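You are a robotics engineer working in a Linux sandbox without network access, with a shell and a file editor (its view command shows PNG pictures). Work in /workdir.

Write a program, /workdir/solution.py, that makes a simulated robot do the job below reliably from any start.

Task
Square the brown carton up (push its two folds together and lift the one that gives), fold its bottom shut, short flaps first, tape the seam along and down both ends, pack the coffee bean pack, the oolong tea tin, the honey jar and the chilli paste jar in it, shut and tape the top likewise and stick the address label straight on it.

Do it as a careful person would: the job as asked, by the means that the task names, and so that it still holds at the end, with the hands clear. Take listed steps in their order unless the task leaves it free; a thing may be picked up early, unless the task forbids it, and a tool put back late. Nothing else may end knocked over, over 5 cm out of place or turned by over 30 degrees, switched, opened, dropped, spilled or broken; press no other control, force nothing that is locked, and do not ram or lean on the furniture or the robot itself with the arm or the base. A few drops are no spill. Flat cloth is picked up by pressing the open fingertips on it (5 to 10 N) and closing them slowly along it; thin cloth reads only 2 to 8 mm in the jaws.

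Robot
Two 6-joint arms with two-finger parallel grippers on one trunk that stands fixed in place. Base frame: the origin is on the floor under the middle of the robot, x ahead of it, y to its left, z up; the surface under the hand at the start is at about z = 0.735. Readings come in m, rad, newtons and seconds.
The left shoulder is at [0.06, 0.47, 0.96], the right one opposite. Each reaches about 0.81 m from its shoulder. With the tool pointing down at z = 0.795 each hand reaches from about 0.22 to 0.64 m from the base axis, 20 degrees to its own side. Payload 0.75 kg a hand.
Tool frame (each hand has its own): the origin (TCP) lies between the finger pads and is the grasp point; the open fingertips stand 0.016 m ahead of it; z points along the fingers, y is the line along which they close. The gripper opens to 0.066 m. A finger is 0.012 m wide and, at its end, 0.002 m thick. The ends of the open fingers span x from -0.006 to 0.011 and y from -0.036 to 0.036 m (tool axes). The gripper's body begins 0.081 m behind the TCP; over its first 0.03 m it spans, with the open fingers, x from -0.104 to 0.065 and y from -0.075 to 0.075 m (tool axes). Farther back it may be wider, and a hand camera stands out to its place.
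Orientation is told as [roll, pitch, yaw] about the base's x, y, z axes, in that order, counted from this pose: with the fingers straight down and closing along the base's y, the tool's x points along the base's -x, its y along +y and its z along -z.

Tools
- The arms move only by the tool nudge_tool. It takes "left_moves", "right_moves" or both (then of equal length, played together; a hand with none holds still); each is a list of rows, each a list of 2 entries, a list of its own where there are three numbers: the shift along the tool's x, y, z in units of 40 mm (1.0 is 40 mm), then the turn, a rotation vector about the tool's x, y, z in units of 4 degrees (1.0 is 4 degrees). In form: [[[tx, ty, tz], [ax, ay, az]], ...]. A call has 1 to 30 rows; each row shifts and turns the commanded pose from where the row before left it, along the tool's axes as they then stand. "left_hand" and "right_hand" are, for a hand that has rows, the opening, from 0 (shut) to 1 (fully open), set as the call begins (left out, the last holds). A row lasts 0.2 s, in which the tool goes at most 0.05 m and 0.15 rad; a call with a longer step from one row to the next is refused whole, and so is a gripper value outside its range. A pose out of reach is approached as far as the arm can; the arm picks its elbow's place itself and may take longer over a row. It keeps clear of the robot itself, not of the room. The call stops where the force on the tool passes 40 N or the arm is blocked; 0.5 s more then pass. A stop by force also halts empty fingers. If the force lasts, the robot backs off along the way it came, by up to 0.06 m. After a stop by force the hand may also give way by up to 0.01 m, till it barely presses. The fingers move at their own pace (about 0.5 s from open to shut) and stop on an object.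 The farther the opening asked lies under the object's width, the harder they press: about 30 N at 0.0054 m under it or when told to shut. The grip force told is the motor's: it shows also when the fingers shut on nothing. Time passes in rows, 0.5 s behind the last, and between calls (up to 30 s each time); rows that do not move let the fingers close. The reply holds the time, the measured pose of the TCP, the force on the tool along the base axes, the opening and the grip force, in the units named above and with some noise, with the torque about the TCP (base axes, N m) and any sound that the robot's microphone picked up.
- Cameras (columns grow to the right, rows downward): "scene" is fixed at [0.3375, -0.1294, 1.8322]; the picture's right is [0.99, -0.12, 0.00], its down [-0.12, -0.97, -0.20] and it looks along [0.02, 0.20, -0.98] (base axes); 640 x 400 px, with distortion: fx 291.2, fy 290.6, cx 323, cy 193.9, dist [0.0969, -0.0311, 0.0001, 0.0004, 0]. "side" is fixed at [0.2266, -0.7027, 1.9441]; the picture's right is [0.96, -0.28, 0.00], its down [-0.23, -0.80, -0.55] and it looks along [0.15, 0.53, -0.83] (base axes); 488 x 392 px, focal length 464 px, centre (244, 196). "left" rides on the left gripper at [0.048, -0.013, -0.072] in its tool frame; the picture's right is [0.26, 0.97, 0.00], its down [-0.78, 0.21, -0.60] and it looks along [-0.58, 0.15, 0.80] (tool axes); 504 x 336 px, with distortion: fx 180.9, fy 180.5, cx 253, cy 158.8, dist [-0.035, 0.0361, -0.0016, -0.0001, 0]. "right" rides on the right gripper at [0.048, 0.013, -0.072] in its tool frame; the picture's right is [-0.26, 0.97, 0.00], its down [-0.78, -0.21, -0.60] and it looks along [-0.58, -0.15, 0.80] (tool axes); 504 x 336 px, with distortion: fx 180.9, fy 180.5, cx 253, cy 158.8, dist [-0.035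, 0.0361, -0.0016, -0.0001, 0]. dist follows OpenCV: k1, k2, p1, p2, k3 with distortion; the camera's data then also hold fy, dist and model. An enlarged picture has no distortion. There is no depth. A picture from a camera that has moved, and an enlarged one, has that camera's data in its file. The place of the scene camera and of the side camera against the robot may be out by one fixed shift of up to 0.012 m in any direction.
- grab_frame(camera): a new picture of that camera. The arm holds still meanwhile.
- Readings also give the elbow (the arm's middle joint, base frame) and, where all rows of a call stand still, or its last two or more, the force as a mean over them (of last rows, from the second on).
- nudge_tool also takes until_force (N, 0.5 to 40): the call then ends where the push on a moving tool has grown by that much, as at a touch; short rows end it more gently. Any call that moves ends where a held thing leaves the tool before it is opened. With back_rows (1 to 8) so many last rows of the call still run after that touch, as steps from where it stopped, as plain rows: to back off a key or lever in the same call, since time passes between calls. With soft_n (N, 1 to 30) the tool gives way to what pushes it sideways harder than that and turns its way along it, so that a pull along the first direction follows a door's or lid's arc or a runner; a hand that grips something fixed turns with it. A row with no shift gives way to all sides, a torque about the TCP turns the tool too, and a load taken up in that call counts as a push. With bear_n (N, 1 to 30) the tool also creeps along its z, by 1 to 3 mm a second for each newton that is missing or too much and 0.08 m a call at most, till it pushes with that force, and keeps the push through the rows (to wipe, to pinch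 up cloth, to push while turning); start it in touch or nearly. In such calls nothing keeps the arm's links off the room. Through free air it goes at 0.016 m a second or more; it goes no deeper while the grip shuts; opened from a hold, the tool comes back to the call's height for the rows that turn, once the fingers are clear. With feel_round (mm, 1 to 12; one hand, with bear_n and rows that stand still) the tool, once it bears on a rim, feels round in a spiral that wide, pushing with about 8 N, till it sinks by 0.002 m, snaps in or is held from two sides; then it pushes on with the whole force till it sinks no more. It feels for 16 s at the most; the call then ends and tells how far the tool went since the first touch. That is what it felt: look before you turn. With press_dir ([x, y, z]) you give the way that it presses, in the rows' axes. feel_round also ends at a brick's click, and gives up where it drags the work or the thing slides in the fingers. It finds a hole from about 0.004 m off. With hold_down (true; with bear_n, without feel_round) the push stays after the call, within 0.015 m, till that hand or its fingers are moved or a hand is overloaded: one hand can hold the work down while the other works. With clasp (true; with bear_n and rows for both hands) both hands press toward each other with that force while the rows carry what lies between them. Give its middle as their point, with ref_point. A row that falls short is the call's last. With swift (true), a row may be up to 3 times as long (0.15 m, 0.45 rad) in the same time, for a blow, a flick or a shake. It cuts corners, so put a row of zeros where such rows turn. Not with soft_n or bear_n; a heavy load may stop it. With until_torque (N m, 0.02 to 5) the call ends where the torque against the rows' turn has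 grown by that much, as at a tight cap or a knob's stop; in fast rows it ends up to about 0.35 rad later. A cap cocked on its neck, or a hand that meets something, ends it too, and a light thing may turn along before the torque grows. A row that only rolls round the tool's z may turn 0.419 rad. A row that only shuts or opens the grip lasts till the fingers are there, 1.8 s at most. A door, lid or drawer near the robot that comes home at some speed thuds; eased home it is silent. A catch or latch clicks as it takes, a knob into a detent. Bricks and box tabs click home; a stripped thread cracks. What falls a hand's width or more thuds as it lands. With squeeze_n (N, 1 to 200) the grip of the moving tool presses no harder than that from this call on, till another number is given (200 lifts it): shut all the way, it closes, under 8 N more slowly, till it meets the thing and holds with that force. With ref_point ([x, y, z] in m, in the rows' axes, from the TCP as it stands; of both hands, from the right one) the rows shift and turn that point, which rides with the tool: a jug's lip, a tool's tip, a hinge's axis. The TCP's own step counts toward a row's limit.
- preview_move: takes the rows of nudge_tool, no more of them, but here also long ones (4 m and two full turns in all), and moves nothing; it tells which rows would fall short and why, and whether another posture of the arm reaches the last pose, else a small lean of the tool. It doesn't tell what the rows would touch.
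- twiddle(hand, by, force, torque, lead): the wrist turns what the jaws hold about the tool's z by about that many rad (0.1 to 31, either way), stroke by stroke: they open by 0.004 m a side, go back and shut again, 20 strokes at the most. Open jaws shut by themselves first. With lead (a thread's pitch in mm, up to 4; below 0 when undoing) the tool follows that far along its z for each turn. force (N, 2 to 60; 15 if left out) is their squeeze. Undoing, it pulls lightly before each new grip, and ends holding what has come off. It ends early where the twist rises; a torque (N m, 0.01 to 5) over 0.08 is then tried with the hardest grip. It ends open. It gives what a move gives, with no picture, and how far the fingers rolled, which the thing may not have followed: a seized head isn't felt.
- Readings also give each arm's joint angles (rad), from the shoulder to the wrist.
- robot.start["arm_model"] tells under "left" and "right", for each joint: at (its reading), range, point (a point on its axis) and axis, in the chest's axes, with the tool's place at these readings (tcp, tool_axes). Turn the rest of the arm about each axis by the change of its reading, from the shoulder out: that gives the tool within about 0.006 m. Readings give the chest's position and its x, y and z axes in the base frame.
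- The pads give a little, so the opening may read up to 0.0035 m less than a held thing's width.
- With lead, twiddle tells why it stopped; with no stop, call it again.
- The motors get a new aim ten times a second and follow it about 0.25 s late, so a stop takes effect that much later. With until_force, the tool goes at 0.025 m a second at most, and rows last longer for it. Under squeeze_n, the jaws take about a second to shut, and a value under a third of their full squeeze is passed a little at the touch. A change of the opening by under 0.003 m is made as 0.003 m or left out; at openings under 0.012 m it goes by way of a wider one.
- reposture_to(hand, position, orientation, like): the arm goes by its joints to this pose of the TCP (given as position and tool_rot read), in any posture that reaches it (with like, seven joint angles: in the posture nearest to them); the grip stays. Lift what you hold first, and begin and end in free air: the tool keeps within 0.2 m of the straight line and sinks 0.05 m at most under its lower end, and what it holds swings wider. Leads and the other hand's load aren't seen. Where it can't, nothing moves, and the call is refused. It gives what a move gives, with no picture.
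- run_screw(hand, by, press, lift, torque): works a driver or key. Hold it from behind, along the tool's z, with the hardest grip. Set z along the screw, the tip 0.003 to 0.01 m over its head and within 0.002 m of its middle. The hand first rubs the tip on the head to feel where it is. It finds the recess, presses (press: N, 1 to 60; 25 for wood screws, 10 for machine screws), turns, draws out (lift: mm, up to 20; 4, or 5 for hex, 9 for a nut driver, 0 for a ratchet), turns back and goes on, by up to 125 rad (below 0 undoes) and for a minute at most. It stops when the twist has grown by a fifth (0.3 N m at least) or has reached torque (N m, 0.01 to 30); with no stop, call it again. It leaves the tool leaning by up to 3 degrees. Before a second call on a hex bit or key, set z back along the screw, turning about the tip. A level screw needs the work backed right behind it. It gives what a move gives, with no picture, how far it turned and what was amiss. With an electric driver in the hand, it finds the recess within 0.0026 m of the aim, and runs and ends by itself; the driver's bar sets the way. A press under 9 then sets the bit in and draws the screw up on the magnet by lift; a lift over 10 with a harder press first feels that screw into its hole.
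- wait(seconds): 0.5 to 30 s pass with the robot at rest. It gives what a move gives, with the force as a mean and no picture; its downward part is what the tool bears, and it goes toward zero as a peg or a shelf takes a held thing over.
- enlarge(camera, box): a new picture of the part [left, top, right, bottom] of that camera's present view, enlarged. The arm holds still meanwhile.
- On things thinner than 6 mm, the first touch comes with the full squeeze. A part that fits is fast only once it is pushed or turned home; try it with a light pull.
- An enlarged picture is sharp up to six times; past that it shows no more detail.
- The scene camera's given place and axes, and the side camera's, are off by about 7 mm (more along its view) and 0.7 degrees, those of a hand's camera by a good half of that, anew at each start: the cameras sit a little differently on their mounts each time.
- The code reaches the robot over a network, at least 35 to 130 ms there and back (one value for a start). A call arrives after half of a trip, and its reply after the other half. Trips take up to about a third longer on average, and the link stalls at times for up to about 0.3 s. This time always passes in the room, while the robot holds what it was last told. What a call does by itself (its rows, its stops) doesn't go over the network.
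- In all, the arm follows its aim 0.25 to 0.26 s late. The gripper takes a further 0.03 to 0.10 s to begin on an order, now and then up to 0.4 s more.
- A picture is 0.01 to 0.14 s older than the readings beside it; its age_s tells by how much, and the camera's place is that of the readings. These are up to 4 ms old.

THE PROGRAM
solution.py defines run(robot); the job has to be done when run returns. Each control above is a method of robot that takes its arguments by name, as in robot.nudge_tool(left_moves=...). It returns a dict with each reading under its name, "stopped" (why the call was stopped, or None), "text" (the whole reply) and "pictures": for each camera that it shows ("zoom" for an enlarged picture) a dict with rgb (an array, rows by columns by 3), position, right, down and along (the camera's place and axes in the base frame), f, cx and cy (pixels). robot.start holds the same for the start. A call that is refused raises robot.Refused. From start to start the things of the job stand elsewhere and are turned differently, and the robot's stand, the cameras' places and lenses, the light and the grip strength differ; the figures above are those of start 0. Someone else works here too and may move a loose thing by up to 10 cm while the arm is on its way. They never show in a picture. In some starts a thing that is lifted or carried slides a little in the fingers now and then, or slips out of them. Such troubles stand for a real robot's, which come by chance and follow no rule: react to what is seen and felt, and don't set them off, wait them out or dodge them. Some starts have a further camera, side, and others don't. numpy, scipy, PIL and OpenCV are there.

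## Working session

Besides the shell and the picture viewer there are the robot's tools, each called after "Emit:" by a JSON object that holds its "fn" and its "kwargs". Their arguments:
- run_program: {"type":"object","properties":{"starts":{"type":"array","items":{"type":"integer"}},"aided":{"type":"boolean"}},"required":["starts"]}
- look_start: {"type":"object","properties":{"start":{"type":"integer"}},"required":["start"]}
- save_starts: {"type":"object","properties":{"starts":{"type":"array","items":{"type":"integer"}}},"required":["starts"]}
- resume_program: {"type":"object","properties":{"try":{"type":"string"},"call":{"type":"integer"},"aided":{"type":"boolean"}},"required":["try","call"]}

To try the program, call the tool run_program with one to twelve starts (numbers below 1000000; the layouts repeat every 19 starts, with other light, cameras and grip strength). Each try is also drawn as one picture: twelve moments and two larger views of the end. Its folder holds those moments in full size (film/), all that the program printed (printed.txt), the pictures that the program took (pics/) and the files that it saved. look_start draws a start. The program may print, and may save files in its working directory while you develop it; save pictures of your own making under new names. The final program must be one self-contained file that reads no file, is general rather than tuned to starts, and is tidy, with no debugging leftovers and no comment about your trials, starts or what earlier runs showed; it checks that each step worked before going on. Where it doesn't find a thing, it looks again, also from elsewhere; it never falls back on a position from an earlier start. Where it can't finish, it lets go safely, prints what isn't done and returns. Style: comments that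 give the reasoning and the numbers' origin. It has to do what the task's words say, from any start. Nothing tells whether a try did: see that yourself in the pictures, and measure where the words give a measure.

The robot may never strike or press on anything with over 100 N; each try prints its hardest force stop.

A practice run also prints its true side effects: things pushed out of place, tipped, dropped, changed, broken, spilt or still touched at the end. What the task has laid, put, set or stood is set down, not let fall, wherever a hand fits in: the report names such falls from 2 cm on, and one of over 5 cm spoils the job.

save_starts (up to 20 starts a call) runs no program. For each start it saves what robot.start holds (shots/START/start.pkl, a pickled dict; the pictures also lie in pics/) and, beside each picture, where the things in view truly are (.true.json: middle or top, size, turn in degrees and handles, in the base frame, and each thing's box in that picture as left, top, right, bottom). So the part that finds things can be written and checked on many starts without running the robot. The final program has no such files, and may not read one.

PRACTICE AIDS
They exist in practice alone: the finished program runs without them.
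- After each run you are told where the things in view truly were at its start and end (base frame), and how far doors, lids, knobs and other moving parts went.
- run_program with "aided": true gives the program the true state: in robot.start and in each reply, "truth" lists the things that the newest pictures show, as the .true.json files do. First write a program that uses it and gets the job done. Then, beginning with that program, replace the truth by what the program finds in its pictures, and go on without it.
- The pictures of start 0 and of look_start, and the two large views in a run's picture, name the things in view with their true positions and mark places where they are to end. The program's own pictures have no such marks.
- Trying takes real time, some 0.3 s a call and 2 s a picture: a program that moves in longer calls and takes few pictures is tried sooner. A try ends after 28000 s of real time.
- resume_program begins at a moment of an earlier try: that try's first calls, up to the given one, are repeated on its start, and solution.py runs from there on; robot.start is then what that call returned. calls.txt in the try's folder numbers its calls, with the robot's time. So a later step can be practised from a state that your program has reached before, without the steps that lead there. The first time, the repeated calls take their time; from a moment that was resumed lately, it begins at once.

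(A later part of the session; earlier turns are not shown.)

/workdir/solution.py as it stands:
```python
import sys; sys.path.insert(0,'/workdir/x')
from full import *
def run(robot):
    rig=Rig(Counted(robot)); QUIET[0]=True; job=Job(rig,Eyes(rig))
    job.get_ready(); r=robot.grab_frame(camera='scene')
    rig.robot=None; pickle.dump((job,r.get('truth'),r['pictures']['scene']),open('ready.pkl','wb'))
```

```bash
cd /workdir && cat src/d_steps.py
```

```text
# --------------------------------------------------------------------- steps

POINT = vec(0, 0, TIP)
SIDE = {"left": 1, "right": -1}
ROLLS = ((1, 1), (-1, -1), (1, -1), (-1, 1))
GUN_GRASP = vec(-0.073, -0.026, 0.004), rot_z(np.pi) @ DOWN
GUN_BALLS = np.array([[0.027 * np.cos(a), 0.027 * np.sin(a), 0, 0.027] for a in np.arange(8) * np.pi / 4]
                     + [[u, -0.026, 0, 0.022] for u in (-0.11, -0.145, -0.175)]
                     + [[0.07, -0.035, 0, 0.025], [0.1, -0.055, 0, 0.022]])


def aimed(head, dip, roll):
    return axes_zx(rot_z(head * DEG) @ rot_y(dip * DEG) @ X, roll * Z)


def tip_at(frame, axes, at):
    return compose(frame, posed(axes, POINT, at))


def hinge(out):
    return out * vec(WIDE, LONG, 0) - Z * 0.005 * abs(out[1])


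def on_flap(out, angle, r, off=0.005):
    c, s = np.cos(angle * DEG), np.sin(angle * DEG)
    return hinge(out) + (Z * c - out * s) * r + (Z * s + out * c) * off


def with_flap(out, angle, pose):
    turn = rot(np.cross(out, Z) * angle * DEG)
    return hinge(out) + turn @ (pose[0] - hinge(out)), turn @ pose[1]


def drawn_back(pose, distance):
    return shifted(pose, -pose[1][:, 2] * distance)


def flap_push(top, out, head, along, roll, angles, steepest=50):
    return [tip_at(top, aimed(head, np.clip(28 + a / 4, 28, steepest), roll),
                   on_flap(out, a, 0.06 - 0.008 * np.clip(a / 90, 0, 1)) + along) for a in angles]


class Job:
    def __init__(self, rig, eyes):
        self.rig, self.eyes = rig, eyes

    def standing(self, flaps=FLAP):
        top = self.eyes.standing()
        high = top[0][2] + flaps
        self.rig.room.put("carton", vec(*top[0][:2], (high + TABLE) / 2), top[1], vec(0.08, 0.115, (high - TABLE) / 2))
        return top

    def begin(self, options, routes_of, what, opening, skip=("carton",)):
        option, routes = self.rig.enter(options, routes_of, what, skip, opening)
        self.rig.settle(*routes, rounds=3)
        return option, routes

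    def play(self, routes, first, last=None, **how):
        return self.rig.move({hand: route[first:last] for hand, route in routes.items()}, **how)

    def fold_short(self, start=-25):
        top = self.standing()

        def routes_of(rolls):
            return {hand: flap_push(top, Y * side, -90 * side, 0, roll, (start, 0, 30, 60, 90, 97, 70, 25), 45)
                    for (hand, side), roll in zip(SIDE.items(), rolls)}

        _, routes = self.begin(ROLLS, routes_of, "fold the short flaps", 0)
        self.play(routes, 1, 6, step=0.01)
        self.eyes.note("short")  # DEV
        self.play(routes, 6, step=0.015)

    def fold_long(self):
        rig, top = self.rig, self.standing()

        def fork(angle, roll):
            return posed(aimed(90, 45, roll), POINT, on_flap(-Y, angle, 0.035, 0.006) + X * WIDE)

        def routes_of(rolls):
            left = [tip_at(top, aimed(-90, 45, rolls[0]), on_flap(Y, a, 0.05, 0.006) - X * 0.03) for a in (-10, 36, 66, 93)]
            right = [shifted(fork(-10, rolls[1]), -Y * 0.03)] + [fork(a, rolls[1]) for a in (30, 60, 87)]
            return {"left": left, "right": [compose(top, p) for p in right + [with_flap(X, 40, right[-1])]]}

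        rolls, routes = self.begin(ROLLS, routes_of, "take the far flap", 0.025)
        rig.grip({"left": 0}, rows=1)
        self.play(routes, 1, 4, step=0.008)
        rig.settle(*HANDS, rounds=2)
        self.eyes.note("forked")  # DEV
        rig.grip({"right": 0})

        def turned(*angles):
            return [compose(top, with_flap(X, a, fork(87, rolls[1]))) for a in angles]

        rig.move({"right": turned(10, 20, 30, 41)}, step=0.005, turn=0.06)
        self.eyes.note("forty")  # DEV
        rig.move({"left": shifted(rig.goal("left"), top[1] @ vec(-0.01, 0.08, 0.05))}, step=0.015)
        self.eyes.note("left off")  # DEV

        def near(option):
            return {"left": flap_push(top, -X, option[0], -Y * 0.055, option[1], (-25, 0, 25, 50, 70, 90))}

        _, routes = self.begin([(head, roll) for head in (-50, -60, -40) for roll in (-1, 1)], near, "fold the near flap", 0,
                               ("carton", "right"))
        self.play(routes, 1, 4, step=0.008)
        self.eyes.note("near 50")  # DEV
        self.play(routes, 4, step=0.008)
        rig.move({"left": shifted(rig.goal("left"), -Z * 0.02)}, step=0.008)
        self.eyes.note("near shut")  # DEV
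        rig.move({"right": turned(25, 10)}, step=0.008)
        rig.grip({"right": 0.022}, rows=2)
        rig.move({"right": drawn_back(rig.goal("right"), 0.09)}, step=0.012)
        self.eyes.note("right out")  # DEV

        def far(option):
            return {"right": flap_push(top, X, option[0], -Y * 0.088, option[1], (-22, 0, 25, 50, 70, 90, 100))}

        _, pushed = self.begin([(head, roll) for head in (110, 100, 90, 80) for roll in (-1, 1)], far, "fold the far flap", 0,
                               ("carton", "left"))
        self.play(pushed, 1, step=0.008)
        self.eyes.note("far shut")  # DEV
        rig.move({"left": routes["left"][:2:-1], "right": pushed["right"][5:2:-1]}, step=0.012)
        rig.move({hand: shifted(rig.goal(hand), Z * 0.05 + Y * side * 0.05) for hand, side in SIDE.items()})

    def hold(self):
        top = self.standing(0.05)

        def routes_of(option):
            on = tip_at(top, aimed(-90, *option), vec(0, 0.072, CARD))
            return {"left": [shifted(on, Z * 0.075), shifted(on, -Z * 0.018)]}

        _, routes = self.begin([(dip, roll) for dip in (55, 48) for roll in (1, -1)], routes_of, "hold the flaps", MAX_OPENING)
        self.play(routes, 1, step=0.008)

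    def take_gun(self):
        rig = self.rig
        self.gun_place = self.eyes.gun_on_table()
        at = compose(self.gun_place, GUN_GRASP)
        self.begin([0], lambda _: {"right": [shifted(at, Z * 0.07), at]}, "take the gun", 0.045, ("gun",))
        rig.move({"right": at}, step=0.012)
        rig.settle("right")
        rig.grip({"right": 0}, rows=5)
        rig.move({"right": [shifted(at, Z * 0.04), shifted(at, Z * 0.16)]}, step=0.015)
        del rig.room.boxes["gun"]
        self.feel_gun()

    def feel_gun(self):
        self.grasp = self.eyes.gun_in_hand()
        self.rig.arms["right"].load = balls_at(invert(self.grasp), GUN_BALLS)

    def return_gun(self):
        rig = self.rig
        droop = np.arctan2(self.grasp[1][0, 2], -self.grasp[1][2, 2])
        nose = vec(ROLLER[0] + ROLLER_RADIUS, 0, -0.029)

        def down(angle):
            at = nose + rot_y(angle) @ (self.grasp[0] * vec(1, 1, 0) + Z * GUN_GRASP[0][2] - nose)
            return compose(self.gun_place, (at, GUN_GRASP[1]))

        self.begin([0], lambda _: {"right": [shifted(down(droop), Z * 0.04)] * 2}, "put the gun back", None, ())
        rig.move({"right": [down(droop * t) for t in (1, 0.75, 0.5, 0.25, 0.05)]}, step=0.01)
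        rig.move({"right": shifted(down(0), -Z * 0.002)}, step=0.004)
        self.eyes.note("gun down")  # DEV
        rig.grip({"right": 0.045})
        rig.arms["right"].load = NO_BALLS
        rig.move({"right": shifted(rig.goal("right"), Z * 0.1)})
        self.eyes.gun_on_table()

    def strip(self):
        rig, top = self.rig, self.standing(CARD)
        wall = -(LONG + CARD / 2 + ROLLER_RADIUS)

        def gun(s, z, lean):
            u = -Z * np.cos(lean * DEG) - Y * np.sin(lean * DEG)
            return compose(top, compose(posed(np.c_[u, np.cross(u, X), -X], ROLLER, vec(0, s, z + CARD)), self.grasp))

        def up_the_wall(lean):
            return {"right": [gun(wall - 0.025, -0.035, lean), gun(wall + 0.014, -0.035, lean), gun(wall, 0.03, lean)]}

        def along_the_top(lean):
            return {"right": [gun(-0.104, 0.03, lean), gun(-0.104, 0, lean), gun(0.025, 0, lean - 5)]}

        lean, _ = self.begin((-56, -50, -62), up_the_wall, "tape the wall", None, ("carton", "table", "left"))
        self.feel_gun()
        rig.move({"right": gun(wall - 0.01, -0.035, lean)}, step=0.012)
        rig.settle("right", rounds=2)
        rig.move({"right": gun(wall + 0.014, -0.035, lean)}, step=0.005)
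        self.eyes.note("on wall")  # DEV
        rig.move({"right": gun(wall + 0.014, 0.003, lean)}, step=0.005)
        rig.move({"right": [gun(wall - 0.006, 0.0, lean), gun(wall - 0.004, 0.03, lean)]}, step=0.01)
        lean, _, tracks = rig.choose((-5, 5, -15), along_the_top, "tape the top", ("carton", "left"))
        rig.swing("right", tracks["right"][0], place(invert(self.grasp), ROLLER))
        self.feel_gun()
        rig.move({"right": gun(-0.104, 0.022, lean)})
        rig.settle("right", rounds=2)
        self.eyes.note("over top")  # DEV
        rig.move({"right": gun(-0.104, ROLLER_RADIUS - 0.018, lean)}, step=0.005)
        rig.move({"right": gun(0.025, ROLLER_RADIUS - 0.018, lean - 5)}, step=0.006)
        self.eyes.note("rolled")  # DEV
        rig.move({"right": [gun(0.01, 0.04, lean - 5), gun(-0.1, 0.1, lean - 5)]}, step=0.012)
        self.feel_gun()
        rig.move({"left": shifted(rig.goal("left"), Z * 0.09 + Y * 0.03)}, step=0.015)

    def push(self, top, touches, angle, shift=vec(0, 0, 0), opening=0):
        """Two fingertips on the walls, each at (wall's normal, place along it), slide the carton and turn it by angle."""
        touches = sorted(touches, key=lambda t: -(rot_z(angle / 2) @ top[1] @ (t[0] * vec(WIDE, LONG, 0) + t[1]))[1])

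        def tips(t, gap, up, dip, rolls):
            axes = rot_z(angle * t) @ top[1]
            swivel = heading(axes[:, 0]) / DEG if opening else 0
            return {hand: posed(aimed(swivel - 90 * side, dip, roll), POINT, top[0] + shift * t + Z * up + axes @ (
                        along + out * (vec(WIDE, LONG, 0) + CARD / 2 + gap + 0.005 + 0.007 * abs((axes @ out)[0]))))
                    for (hand, side), roll, (out, along) in zip(SIDE.items(), rolls, touches)}

        def routes_of(option):
            stops = [(0, 0.012, 0.04), (0, 0.012, -0.018)] + [(t, 0, -0.018) for t in np.linspace(0, 1, 9)]
            poses = [tips(*stop, *option) for stop in stops + [(1, 0.012, -0.018), (1, 0.015, 0.04)]]
            return {hand: [p[hand] for p in poses] for hand in HANDS}

        _, routes = self.begin([(dip, rolls) for dip in (55, 45, 36, 28) for rolls in ROLLS], routes_of, "move the carton", opening)
        self.play(routes, 1, 3, step=0.015)
        self.play(routes, 3, step=0.012)

    def turn(self, top, out, angle, shift):
        along = np.cross(Z, out) * np.sign(angle) * (0.06 if out[0] else 0.045)
        self.push(top, [(out, along), (-out, -along)], angle, shift)

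    def turn_round(self, to):
        top = self.standing(CARD)
        self.turn(top, X, 100 * DEG - heading(top[1][:, 0]), (to[0] - top[0]) * (X + Y))
        self.eyes.expect((vec(*to[0][:2], top[0][2]), rot_z(100 * DEG)))
        top = self.standing(CARD)
        self.turn(top, Y, wrap(np.pi + heading(to[1][:, 0]) - heading(top[1][:, 0])), (to[0] - top[0]) * (X + Y))
        self.eyes.expect((vec(*to[0][:2], top[0][2]), to[1]))

    def shove(self, to, flaps):
        for _ in range(4):
            top = self.standing(flaps)
            off, askew = (to[0] - top[0]) * vec(1, 1, 0), heading(to[1][:, 0]) - heading(top[1][:, 0])
            if abs(askew) > 25 * DEG:
                self.turn(top, Y, askew, off)
            elif abs(off[1]) > 0.015 or abs(askew) > 6 * DEG:
                self.push(top, [(Y, 0 * X), (-Y, 0 * X)], askew, off * Y, MAX_OPENING)
            elif abs(off[0]) > 0.015:
                out = -np.sign(off[0]) * X
                self.push(top, [(out, Y * 0.08), (out, -Y * 0.08)], askew, off * X)
            else:
                return top
        return self.standing(flaps)

    def lying(self):
        top = self.eyes.lying()
        self.rig.room.put("carton", place(top, Z * (FLAP / 2 - HALF_HIGH)), top[1], vec(0.08, 0.115, HALF_HIGH + FLAP / 2))
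        return top

    def lay_down(self, at):
        """Takes the carton, which stands on its top flaps, by its end walls and lays it down, those flaps to the robot."""
        rig, top = self.rig, self.standing(CARD)
        pivot = vec(-0.058, 0, -0.026)
        edge = vec(WIDE + CARD / 2, 0, -2 * HALF_HIGH - FLAP)
        start, end = place(top, edge) * vec(1, 1, 0), vec(at[0] - HALF_HIGH - FLAP, at[1], 0)

        def hands(angle, gap, up, roll):
            t = min(angle / 55, 1)
            axes = rot_z(heading(top[1][:, 0]) * (1 - t))
            middle = start + (end - start) * t + Z * (TABLE + up) + axes @ rot_y(angle * DEG) @ (pivot - edge)
            return {hand: tip_at((middle, axes), axes_zx(-Y * side - Z * np.tan(6 * DEG), rot_y((angle + roll) * DEG) @ X),
                                 Y * side * (LONG + CARD / 2 + 0.001 + gap)) for hand, side in SIDE.items()}

        def routes_of(roll):
            stops = [(0, 0.025, 0.03), (0, 0.008, 0), (0, -0.009, 0)] + [(a, -0.009, 0.006) for a in (5, 15, 25, 35, 45, 55)]
            stops += [(a, -0.009, 0.002) for a in (65, 75, 85)] + [(90, -0.009, -0.002), (90, 0.012, 0), (90, 0.02, 0.08)]
            return {hand: [hands(*stop, roll)[hand] for stop in stops] for hand in HANDS}

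        _, routes = self.begin((0, 30, 45, -30), routes_of, "lay the carton down", 0)
        self.play(routes, 1, 2, step=0.015)
        rig.settle(*HANDS, rounds=2)
        self.play(routes, 2, 3, step=0.005)
        self.play(routes, 3, 9, step=0.008, turn=0.06)
        self.eyes.note("55")  # DEV
        self.play(routes, 9, 13, step=0.008, turn=0.06)
        self.eyes.note("90")  # DEV
        self.play(routes, 13)

    def pinches(self, top, lean, across, rolls, back=0.0, angle=0):
        """Both hands at the short flaps; the fingers lean toward -x of the carton and the flaps are turned by angle."""
        z = -Z * np.cos(lean * DEG) - X * np.sin(lean * DEG)
        return {hand: compose(top, with_flap(Y * side, angle, (vec(across, side * LONG, 0.046) - z * back, axes_zy(z, roll * Y))))
                for (hand, side), roll in zip(SIDE.items(), rolls)}

    def stand_up(self, height, x):
        """Pinches the short flaps of the lying carton and stands it up, those flaps on top at `height`."""
        rig, top = self.rig, self.lying()

        def carried(t, end, clear=0.018):
            c, s = np.cos(t * np.pi / 2), np.sin(t * np.pi / 2)
            at, axes = between(top, end, t)
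            return vec(*at[:2], TABLE + (WIDE + CARD / 2) * c + (height - TABLE) * s + clear), axes

        def routes_of(option):
            lean, short, rolls = option
            end = vec(x - short, top[0][1], height), rot_z(heading(top[1][:, 1]) - np.pi / 2)
            stops = [(top, 0.06), (top, 0)] + [(carried(t, end), 0) for t in np.linspace(0, 1, 9)]
            poses = [self.pinches(box, lean, 0.022, rolls, back) for box, back in stops + [(shifted(end, -Z * 0.001), 0)]]
            poses += [self.pinches(end, 0, 0, rolls, back) for back in (0.02, 0.055)]
            return {hand: [p[hand] for p in poses] for hand in HANDS}

        options = [(lean, short, rolls) for short in (0, 0.02, 0.04, 0.06) for lean in (27, 35, 20, 43) for rolls in ROLLS[:2]]
        _, routes = self.begin(options, routes_of, "stand the carton up", 0.035)
        self.play(routes, 1, 2, step=0.012)
        rig.settle(*HANDS)
        rig.grip({hand: 0 for hand in HANDS})
        self.eyes.note("pinched")  # DEV
        self.play(routes, 2, 11, step=0.015, turn=0.07)
        self.eyes.note("air")  # DEV
        self.play(routes, 11, 12, step=0.004)
        rig.grip({hand: 0.025 for hand in HANDS})
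        self.play(routes, 12, step=0.015)

    def carry(self, to, splay=0):
        """Carries the open carton by its short flaps to the pose `to`, and bends them outward if asked."""
        rig, top = self.rig, self.standing()

        def routes_of(option):
            lean, rolls = option
            stops = [(top, 0.055, 0), (top, 0, 0), (shifted(top, Z * 0.012), 0, 0), (shifted(to, Z * 0.012), 0, 0), (to, 0, 0)]
            stops += [(to, 0, splay * t) for t in (0.25, 0.5, 0.75, 1, 0.75, 0.55)] + [(to, 0.06, splay * 0.55)]
            poses = [self.pinches(box, lean, 0, rolls, back, angle) for box, back, angle in stops]
            return {hand: [p[hand] for p in poses] for hand in HANDS}

        _, routes = self.begin([(lean, rolls) for lean in (-20, -30, -10, -40) for rolls in ROLLS[:2]], routes_of, "carry the carton", 0.03)
        self.play(routes, 1, 2, step=0.012)
        rig.settle(*HANDS, rounds=2)
        rig.grip({hand: 0 for hand in HANDS})
        self.play(routes, 2, 4, step=0.012)
        self.play(routes, 4, 9, step=0.006, turn=0.07)
        self.eyes.note("splayed")  # DEV
        self.play(routes, 9, 11, step=0.008)
        rig.grip({hand: 0.025 for hand in HANDS})
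        self.play(routes, 11, step=0.015)

    def bend_long(self, start, end):
        """Two fingertips push the long flaps from the angle `start` to `end`; the pushes cancel, so the carton stays."""
        top, sense = self.standing(), np.sign(start - end)

        def routes_of(option):
            dip, rolls = option
            arc = [(a, 0.06) for a in np.r_[start + 18 * sense, np.linspace(start, end, 5), np.linspace(end, start, 4)[1:3]]]
            return {hand: [shifted(tip_at(top, aimed(-90 * side, dip, roll), on_flap(X * side, a, r, -0.007 * sense) + Y * side * 0.004), Z * up)
                           for (a, r), up in zip([arc[0]] + arc + [arc[-1]], [0.045] + [0] * len(arc) + [0.06])]
                    for (hand, side), roll in zip(SIDE.items(), rolls)}

        _, routes = self.begin([(dip, rolls) for dip in (50, 42) for rolls in ROLLS], routes_of, "bend the long flaps", 0)
        self.play(routes, 1, 7, step=0.008)
        self.eyes.note("bent")  # DEV
        self.play(routes, 7, step=0.012)

    def park(self, *hands):
        """Takes hands out to their own side, where they hide nothing from the scene camera."""
        rig = self.rig
        for hand in hands:
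            side = SIDE[hand]
            rig.enter((0.8, 0, 1.6), lambda yaw: {hand: [(vec(0.14, 0.7 * side, 1.12), rot_z(yaw * side) @ DOWN)] * 2}, "park")

    def get_ready(self):
        """Calibrates arms and cameras against each other, and finds the things."""
        rig, cameras = self.rig, self.eyes.cameras
        # Until then the hands' places are some centimetres in doubt: they keep over all that stands on the table.
        rig.room.put("all", BASE, (vec(0.6, 0, 0.78), vec(0.6, 1, 0.05)), (vec(0.8, 0, 0.87), vec(0.17, 0.8, 0.17)))
        self.park(*HANDS)
        table, heights = self.eyes.take_stock()
        looks = []
        for hand in HANDS:
            for q in cameras.POSTURES:
                rig.travel(hand, q)
                looks.append((hand, *cameras.from_hand(hand), rig.arms[hand].way.copy()))
            self.park(hand)
        sights, left = cameras.calibrate(table, heights, looks)
        if left > 0.4 * DEG or min(sum(sight[0] == hand for sight in sights) for hand in HANDS) < 6:
            raise Trouble("the cameras do not agree on where the arms are")
        rig.room.remove("all")
        self.eyes.take_stock()

    def opened(self):
        """Enters the open carton into the room as its walls and splayed flaps."""
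        room, top = self.rig.room, self.eyes.standing()
        room.boxes.pop("carton", None)
        for i, out in enumerate((X, -X, Y, -Y)):
            along = Y * LONG if out[0] else X * WIDE
            half = along + np.abs(out) * CARD / 2
            room.put(f"wall {i}", *compose(top, (hinge(out) - Z * HALF_HIGH, np.eye(3))), half + Z * HALF_HIGH)
            room.put(f"flap {i}", *compose(top, with_flap(out, -26 if out[0] else -32, (hinge(out) + Z * FLAP / 2, np.eye(3)))),
                     half + Z * FLAP / 2)
        return top

    def pack(self, name):
        rig, top = self.rig, self.opened()
        item = self.eyes.good(name)
        width, length, height = GOODS[name][:3]
        slot = GOODS[name][3]
        floor = TABLE + 0.008 - top[0][2]
        grasp = vec(0, 0, height - 0.017)
        slide = 0.0 if slot > 0.05 else 0.011

        def routes_of(option):
            tilt, roll, yaw = option

            def tool(frame, at, least=-90):
                axes = axes_zx(rot_x(-max(tilt, least) * DEG) @ -Z, roll * Y)
                return compose(frame, posed(axes, vec(0, 0, TIP - 0.004), at + grasp))

            here = item[0], item[1] @ rot_z(yaw * DEG)
            over = min(slot + 0.08, 0.05)
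            way = [tool(here, Z * up) for up in (0.05, 0, 0.095)]
            way += [tool((0.6 * here[0] * (X + Y) + 0.4 * top[0] * (X + Y) + Z * top[0][2], between(here, top, 0.5)[1]), Z * 0.085)]
            way += [tool(top, vec(0, over + 0.07, 0.085), 15), tool(top, vec(0, over, 0.08), 20), tool(top, vec(0, slot + slide, -0.01), 0)]
            way += [tool(top, vec(0, t, floor + up)) for t, up in (
                (slot + slide, 0.045), (slot + slide, 0.004), (slot, 0.003), (slot, -0.001), (slot, 0.03))]
            return {"left": way + [tool(top, vec(0, over, 0.03), 15)]}

        yaws = range(0, 360, 30) if width == length else (0, 180)
        options = [(tilt, roll, yaw) for tilt in (10, 20, 0, 30, -12) for roll in (1, -1) for yaw in yaws]
        _, routes = self.begin(options, routes_of, "pack the " + name, width + 0.012, (name, "right"))
        if DRY and hasattr(self, 'only'): return  # DEV
        self.play(routes, 1, 2, step=0.012)
        rig.settle("left", rounds=2)
        rig.grip({"left": 0}, rows=5, squeeze_n=15)
        self.play(routes, 2, 3, step=0.015)
        self.eyes.note("lifted")  # DEV
        self.play(routes, 3, 7, step=0.018)
        rig.settle("left", rounds=3)
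        self.play(routes, 7, 10, step=0.008)
        rig.settle("left", rounds=1)
        self.play(routes, 10, 11, step=0.002)
        self.eyes.note("down")  # DEV
        rig.grip({"left": width + 0.008}, squeeze_n=200)
        self.play(routes, 11, step=0.012)
        rig.room.put(name, place(top, vec(0, slot, floor + height / 2)), top[1], vec(width, length, height) / 2)
```

```bash
cd /workdir && cat x/devtools.py; cat build.py; cat dry; cat L; cat e1.py
```

```text
# appended after the sources in dev builds
import pickle,json,os,time,sys
np.set_printoptions(precision=4,suppress=True,linewidth=190)
_LOG=None
QUIET=[False]
def P(*a):
    global _LOG
    if _LOG is None: _LOG=open('log.txt','a')
    print(*a,file=_LOG,flush=True)
def log_move(rig,hands,tag=None):
    r=rig.reading
    extra=[l for l in r['text'].split('\n') if not l.startswith(('time','left_','right_','chest','left joints','right joints','stops so far')) and l]
    if tag: extra.append(tag)
    if QUIET[0] and not extra: return
    for h in hands:
        (p,R),(gp,gR)=rig.pose(h),rig.goal(h)
        P(f"#{rig.robot.n} t={r['time']} {h[0]} {np.round(gp,3)} e{np.round((p-gp)*1000).astype(int)} r{np.round(rotvec(R@gR.T)/DEG,1)} F{rig.force(h)} w{r[h+'_width']} {r[h+'_finger_force']} q{np.round(rig.joints(h),2)}")
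    if extra: P('   !!',extra)
FRAME=[.6,.0105,-.002]
def mine(t):
    t=dict(t); R=rot_z(FRAME[0]*DEG); f=lambda p:[round(float(v),4) for v in R@vec(*p)+vec(FRAME[1],FRAME[2],0)]
    for k in('centre','pivot','top'):
        if k in t: t[k]=f(t[k])
    if 'handles' in t: t['handles']=[f(p) for p in t['handles']]
    if 'yaw' in t: t['yaw']=round(t['yaw']+FRAME[0],1)
    return t
class Counted:
    def __init__(s,robot,n=0): s._r=robot; s.n=n; s.start=robot.start; s.Refused=robot.Refused; s.truth={}; s._t(robot.start)
    def _t(s,r):
        if r.get('truth'): s.truth={t['name'].replace('brown carton ',''):mine(t) for t in r['truth']}
    def __getattr__(s,k):
        f=getattr(s._r,k)
        def g(**kw):
            r=f(**kw); s.n+=1; s._t(r); return r
        return g
def ck(rig,name,**extra):
    rb=rig.robot; rig.robot=None
    pickle.dump((rig,rb.n,extra),open(f'ck_{name}.pkl','wb')); rig.robot=rb; P('CK',name,rb.n)
def resume(robot,run,name):
    rig,n,extra=pickle.load(open(f'/workdir/runs/{run}/ck_{name}.pkl','rb'))
    rig.robot=Counted(robot,n); Fake.rig=rig
    for a in rig.arms.values(): a.__dict__.setdefault('base',np.zeros(3))
    return rig,extra
_shot=[0]
def snap(rig,P0=None,half=.2,cam='scene',name='',show=True):
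    if not hasattr(rig,'cam0'): rig.cam0={}
    if cam not in HANDS and cam not in rig.cam0:
        v=rig.robot.start['pictures'].get(cam) or rig.robot.grab_frame(camera=cam)['pictures'][cam]
        rig.cam0[cam]={a:(b if a!='rgb' else b.shape) for a,b in v.items()}
    if cam in HANDS: z=rig.robot.grab_frame(camera=cam)['pictures'][cam]
    else:
        p=rig.cam0[cam]; d=P0-p['position']; H,W=p['rgb'][:2]
        u,v=p['cx']+p['f']*(d@p['right'])/(d@p['along']),p['cy']+p['f']*(d@p['down'])/(d@p['along']); r=half*p['f']/(d@p['along']); rw=r*W/H
        z=rig.robot.enlarge(camera=cam,box=[int(max(0,u-rw)),int(max(0,v-r)),int(min(W,u+rw)),int(min(H,v+r))])['pictures']['zoom']
    f=f's{_shot[0]:02d}_{name}'; _shot[0]+=1
    cv2.imwrite(f+'.png',z['rgb'][:,:,::-1]); json.dump({k:(v.tolist() if hasattr(v,'tolist') else v) for k,v in z.items() if k!='rgb'},open(f+'.json','w'))
    if show: angles(rig,f)
    return z
def angles(rig,tag=''):
    T=rig.robot.truth
    P('   ANG',tag,' '.join(f"{''.join(w[0] for w in n.split())}={t['now']:.0f}" for n,t in sorted(T.items()) if 'now' in t),[(t['centre'],t['yaw'],t['tilt']) for n,t in T.items() if n in('brown carton','red tape gun')])
def wall(rig):
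    T=rig.robot.truth
    for n in ('left wall','right wall'):
        if n in T: return T[n]['now']
    return 180-T['back wall']['now'] if 'back wall' in T else None
def boxpose(rig):
    "true centre and axes (a along seam to the right wall, c front->back wall, b toward top flaps) from visible parts"
    T=rig.robot.truth
    loc={'brown carton':(0,0,-.0768),'back wall':(0,0,.0768),'left wall':(-.1118,0,0),'right wall':(.1118,0,0)}
    for e,s in(('bottom',-1),('top',1)):
        for n,p in(('front',(0,s*.051,-.0768)),('back',(0,s*.051,.0768)),('left',(-.1118,s*.046,0)),('right',(.1118,s*.046,0))): loc[f'{n} {e} flap']=p
    A=np.array([loc[n] for n in loc if n in T]);B=np.array([T[n]['pivot' if 'flap' in n else 'centre'] for n in loc if n in T])
    if len(A)<3: return None
    R=Rotation.align_vectors(B-B.mean(0),A-A.mean(0))[0].as_matrix()
    return B.mean(0)-R@A.mean(0),R
def pb(rig,tag=''):
    b=boxpose(rig)
    if b: P('   BOX',tag,np.round(b[0],4),'a',np.round(b[1][:,0],3),'b',np.round(b[1][:,1],3))
def devrig(robot,start):
    rig=Rig(Counted(robot)); x=pickle.load(open(f'/workdir/x/off{start}.pkl','rb'))
    rig.arms['left'].offset,rig.arms['left'].mount,rig.arms['right'].offset,rig.arms['right'].mount=x[6:12],x[12:18],x[18:24],x[24:30]
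    rig.scene_error=x[:6]
    return rig
class Fake:
    "kinematic stand-in for dry runs of experiments"
    Refused=type('Refused',(Exception,),{})
    def __init__(s,start):
        s.start=pickle.load(open(f'/workdir/shots/{start}/start.pkl','rb')); tr={}
        import glob
        for f in glob.glob(f'/workdir/shots/{start}/pics/*.true.json'):
            d=json.load(open(f))
            for t in (d if isinstance(d,list) else d.get('things',d)): tr[t['name']]=t
        s.start['truth']=list(tr.values()); s.r=dict(s.start); s.r['text']=''; s.r['stopped']=None; s.rig=None; s.rows=0
    def _go(s,**kw):
        r=dict(s.r)
        for h in HANDS: r[h+'_joint angles']=np.insert(Fake.rig.arms[h].goal,2,0); r[h+'_position']=forward(h,Fake.rig.arms[h].goal)[0]
        s.rows+=max(len(kw.get('left_moves',[])),len(kw.get('right_moves',[])))
        for k in ('left_moves','right_moves'):
            for a,b in kw.get(k,[]):
                if norm(a)*.04>.05 or norm(b)*4*DEG>.15: print('ROW TOO LONG',k,a,b)
        return r
    nudge_tool=reposture_to=wait=_go
    def grab_frame(s,camera): return dict(pictures={camera:s.start['pictures'].get(camera,s.start['pictures']['scene'])})
    def enlarge(s,camera,box): return dict(pictures={'zoom':s.start['pictures']['scene']})
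_init=Rig.__init__
def _init2(s,*a): _init(s,*a); Fake.rig=s
Rig.__init__=_init2
_track=Arm.track
def _track2(s,poses,start):
    out=_track(s,poses,start)
    if out is None and os.environ.get('DRY') and sys._getframe(1).f_code.co_name=='move':
        for i,p in enumerate(poses):
            q=s.solve(p,start)
            if q is None or slack(q)<.04 or np.abs(q-start).max()>.7: print('TRACK FAIL',s.hand,i,len(poses),p[0],'z',p[1][:,2],'q',q,'from',start); break
            start=q
    return out
Arm.track=_track2
def log_choice(what,best): P('   CHOICE',what,round(best[0],2),best[1] and best[1][0])
def devcard(rig,fx): R=rot_y(27*DEG); rig.room.put('card',vec(fx+.2,.1,TABLE)+R@vec(.05,0,.15),R,vec(.05,.4,.15))
def devroom(rig,start):
    "room from the true start state"
    tr=truths(start)
    tr.update({n:t for n,t in rig.robot.truth.items() if 'size' in t})
    rig.room=Room()
    for n,t in tr.items():
        if 'size' in t and 'centre' in t and 'carton' not in n and 'address' not in n: rig.room.put(n,vec(*t['centre']),rot_z(t['yaw']*DEG),vec(*t['size'])/2)
    devcard(rig,tr['label feeder']['centre'][0])
    for a in rig.arms.values():
        if not hasattr(a,'load'): a.load=NO_BALLS
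    return tr
ROL=vec(.1055,-.0612,0)
def gunpose(rig,grasp,hand='right'):
    "grasp (tool in gun frame) refitted from the truth"
    g=rig.robot.truth.get('red tape gun')
    if not g or os.environ.get('DRY'): return grasp
    tool=rig.pose(hand)
    def mk(x): return grasp[0]+vec(x[0],0,x[1]),rot_y(x[2])@grasp[1]@rot(vec(x[3],0,x[4]))
    def res(x):
        G=compose(tool,invert(mk(x)))
        return np.r_[place(G,vec(-.036,-.0095,0))-g['centre'],place(G,vec(-.128,-.026,0))-g['handles'][0],x[:2]*.2,x[3:]*.01]
    f=least_squares(res,np.zeros(5)); out=mk(f.x); z=out[1][:,2]
    P('   GUN phi',round(np.arctan2(z[0],-z[2])/DEG,1),'at',out[0],'wobble',np.round(f.x[3:]/DEG,1),'res',np.round(f.fun[:6]*1000),'tilt',g['tilt'])
    return out
class Taper:
    "dev helper for tape experiments"
    def __init__(s,rig,ex): s.rig=rig; s.top=ex['top']; s.t=ex['t']; s.n=np.cross(Z,s.t); s.grasp=ex['grasp']; s.G=ex.get('G')
    def gp(s,x,z,lean,y=0):
        u=-Z*np.cos(lean*DEG)-s.t*np.sin(lean*DEG)
        return compose(posed(np.c_[u,np.cross(s.n,u),s.n],ROL,s.top+s.t*x+Z*z+s.n*y),s.grasp)
    def show(s,tag,refit=False):
        rig=s.rig; angles(rig,tag); g=gunpose(rig,s.grasp); d=place(compose(rig.pose('right'),invert(g)),ROL)-s.top
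        if refit: z=g[1][:,2]; s.grasp=(g[0],rot_y(-np.arctan2(z[0],-z[2]))@(DOWN if g[1][0,0]<0 else rot_z(np.pi)@DOWN))
        s.d=np.array([d@s.t,d@s.n,d[2]])
        P('      roller',np.round(np.array([d@s.t,d@s.n,d[2]])*1000),rig.force('left'),rig.force('right'),[np.round((rig.pose(h)[0]-rig.goal(h)[0])*1000) for h in HANDS])
    def ck(s,name): ck(s.rig,name,top=s.top,t=s.t,grasp=s.grasp,G=s.G)
def peek(rig,hand,target,dirs,dist=(.16,.2,.25),skip=()):
    "puts the hand camera so that it looks at target from one of dirs"
    al=unit(vec(-.58,.15*(1 if hand=='left' else -1),.8)); cam=vec(.048,-.013*(1 if hand=='left' else -1),-.072)
    def pose(o):
        d,D,roll,tilt=o; d=unit(d); R=axes_zx(-d,Z)@rot_z(roll*DEG)@rot_y(tilt*DEG)
        return {hand:[posed(R,cam,target+d*D)]*2}
    rig.enter([(d,D,roll,tilt) for d in dirs for D in dist for tilt in (36,50,65,20) for roll in (180,0,90,-90,135,-135,45,-45)],pose,'peek',skip=skip)
    return snap(rig,cam=hand,show=False)
DRY=bool(os.environ.get('DRY'))
class TruthEyes:
    "stand-in for vision, from the truth"
    def __init__(s,rig,top): s.rig=rig; s.top=top; s.grasp=GUN_GRASP; s.cam='side'; s.gun=None; s.half=.22
    def look(s,half=None): snap(s.rig,s.top[0]-Z*.03,half or s.half,s.cam,show=False)
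    def standing(s):
        if not DRY:
            T={}
            for cam in ('side','scene'):
                try: s.rig.robot.grab_frame(camera=cam); T.update(s.rig.robot.truth)
                except Exception: pass
            s.rig.robot.truth=T; B=boxpose(s.rig)
            if B:
                t=B[1][:,0]*vec(1,1,0); t=unit(t)*np.sign(t@s.top[1][:,1]); s.top=(B[0]+Z*.051,np.c_[np.cross(t,Z),t,Z])
            else: P('   (no box truth)',list(T))
        P('   TOP',s.top[0],round(heading(s.top[1][:,0])/DEG,1)); return s.top
    def lying(s):
        if not DRY:
            s.rig.robot.grab_frame(camera='scene'); B=boxpose(s.rig); t=B[1][:,0]*vec(1,1,0); t=unit(t)*np.sign(t[1]); z=np.cross(Z,t)
            s.top=(B[0]+z*.051,np.c_[Z,t,z])
        P('   LYING',s.top[0],round(heading(s.top[1][:,1])/DEG-90,1)); return s.top
    def good(s,name):
        if not DRY: s.rig.robot.grab_frame(camera='scene')
        t=s.rig.robot.truth.get(name) or s.all[name]; return vec(*t['centre'][:2],t['centre'][2]-t['size'][2]/2),rot_z(t['yaw']*DEG)
    def expect(s,top): s.top=top
    def gun_on_table(s):
        if not DRY or s.gun is None:
            s.rig.robot.grab_frame(camera='scene'); g=s.g=s.rig.robot.truth.get('red tape gun',s.g); R=rot_z(g['yaw']*DEG); s.gun=(vec(*g['centre'])-R@vec(-.036,-.0095,0),R); P('   GUNAT',g['centre'],g['yaw'],g['tilt'])
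        s.rig.room.put('gun',place(s.gun,vec(-.036,-.0095,0)),s.gun[1],vec(.155,.063,.029)); s.grasp=GUN_GRASP; return s.gun
    def gun_in_hand(s):
        if DRY: s.grasp=(GUN_GRASP[0],rot_y(-22*DEG)@GUN_GRASP[1]); return s.grasp
        s.rig.robot.grab_frame(camera='right'); s.grasp=gunpose(s.rig,s.grasp); return s.grasp
    def note(s,tag):
        rig=s.rig
        if DRY: return
        s.look(); T=rig.robot.truth; B=boxpose(rig)
        t=f"   > {tag}: "+' '.join(f"{''.join(w[0] for w in n.split())}={t['now']:.0f}" for n,t in sorted(T.items()) if 'now' in t and abs(t['now'])>.9 and abs(t['now']-90)>1.5 and n not in('right wall','back wall'))
        if B: t+=f" box {np.round(B[0],3)} {heading(B[1][:,0])/DEG:.0f} tilt {np.arccos(min(1,abs(B[1][2,1])))/DEG:.0f}"
        if len(rig.arms['right'].load) and 'red tape gun' in T:
            d=s.top[1].T@(place(compose(rig.pose('right'),invert(gunpose(rig,s.grasp))),ROL)-s.top[0]); t+=f" roller {np.round((d-Z*CARD)*1000)}"
        P(t,*[np.round((rig.pose(h)[0]-rig.goal(h)[0])*1000) for h in HANDS],[rig.width(h) for h in HANDS])
def devjob(robot,run,name,top=None):
    rig,ex=resume(robot,run,name); QUIET[0]=True
    if 'eyes' in ex: eyes=TruthEyes(rig,None); eyes.__dict__.update(ex['eyes']); job=Job(rig,eyes); job.__dict__.update(ex['job'])
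    else:
        tr=devroom(rig,7); rig.room.boxes.pop('red tape gun'); eyes=TruthEyes(rig,top); eyes.g=tr['red tape gun']; job=Job(rig,eyes); eyes.gun_on_table()
    eyes.all=truths(7); devcard(rig,.43); return job,rig,eyes
def ckj(job,name): ck(job.rig,name,eyes={k:v for k,v in job.eyes.__dict__.items() if k!='rig'},job={k:v for k,v in job.__dict__.items() if k not in('rig','eyes')})
_merit=Rig.merit
def _merit2(s,hand,route,skip=(),opening=None):
    m,tr=_merit(s,hand,route,skip,opening)
    if os.environ.get('WHY') and m<1:
        if tr is None:
            bad=[i for i,p in enumerate(route) if not postures(hand,p)]; P('     why',hand,'no track; unreachable',bad,[round(max(map(slack,postures(hand,p)),default=-9),2) for p in route])
        else:
            B=np.array([s.arms[hand].balls(q,s.width(hand) if opening is None else opening) for q in tr]); g={n:round(float(s.room.gaps(B,[k for k in s.room.boxes if k!=n]).min()),3) for n in s.room.boxes if n not in skip}
            P('     why',hand,round(m,2),'slack',round(min(map(slack,tr)),2),np.round(min(tr,key=slack),2),{n:v for n,v in g.items() if v<.015})
    return m,tr
Rig.merit=_merit2

def truths(start):
    import glob
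    tr={}
    for f in glob.glob(f'/workdir/shots/{start%19}/pics/*.true.json')+glob.glob(f'/workdir/shots/{start%19+19}/pics/*.true.json'):
        d=json.load(open(f))
        for t in (d if isinstance(d,list) else d.get('things',d)): tr[t['name']]=t
    if os.path.exists(f'/workdir/x/truth{start%19}.json'): tr.update(json.load(open(f'/workdir/x/truth{start%19}.json')))
    if 'brown carton' not in tr:
        tr['brown carton']=dict(centre=[.42,.1,.737],yaw=-90,size=[.22,.101,.004])
    c=tr['brown carton']['centre']
    if 'red tape gun' not in tr: tr['red tape gun']=dict(centre=[.44,c[1]-.327,.764],yaw=0,size=[.307,.125,.058])
    if 'label feeder' not in tr:
        l=tr['address label']['centre'] if 'address label' in tr else [tr['red tape gun']['centre'][0]-.026,c[1]-.49]
        tr['label feeder']=dict(centre=[l[0]+.026,l[1],.772],yaw=-90,size=[.12,.118,.075])
    return {n:mine(t) for n,t in tr.items()}
#!/usr/bin/env python3
"""build.py            -> final solution.py (no DEV lines)
   build.py exp.py     -> x/full.py (sources+devtools) and solution.py = experiment importing it"""
import sys,glob,re
src=''.join(open(f).read() for f in sorted(glob.glob('/workdir/src/*.py')))
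open('/workdir/x/full.py','w').write(src+'\n'+open('/workdir/x/devtools.py').read())
if len(sys.argv)>1:
    if sys.argv[1]!='-': open('/workdir/solution.py','w').write("import sys; sys.path.insert(0,'/workdir/x')\nfrom full import *\n"+open(sys.argv[1]).read())
else:
    open('/workdir/solution.py','w').write(''.join(l for l in src.splitlines(True) if not l.rstrip().endswith('# DEV')))
#!/bin/bash
# dry START : kinematic dry run of solution.py
mkdir -p /tmp/dry; cd /tmp/dry; rm -f *; DRY=1 python3 -c "
import runpy,sys; sys.path.insert(0,'/workdir/x'); import full
f=full.Fake($1); runpy.run_path('/workdir/solution.py')['run'](f); print('dry ok, rows',f.rows)" 2>&1 | tail -${2:-4}
#!/bin/bash
# L [cols] [width] : show log of the newest run and montage its snaps to v/m.png
d=${D:-$(ls -d /workdir/runs/* | tail -1)}; echo $d; grep -E "${G:-.}" $d/log.txt | tail -${N:-60} | cut -c1-${C:-210}; tail -4 $d/printed.txt | cut -c1-300
rm -f /workdir/v/m.png; ls $d/s[0-9]*.png >/dev/null 2>&1 && python3 /workdir/mont.py /workdir/v/m.png ${1:-3} ${2:-480} $d/s[0-9]*.png
def run(robot):
    rig=Rig(Counted(robot)); QUIET[0]=True; job=Job(rig,Eyes(rig))
    job.get_ready(); r=robot.grab_frame(camera='scene')
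    rig.robot=None; pickle.dump((job,r.get('truth'),r['pictures']['scene']),open('ready.pkl','wb'))
```

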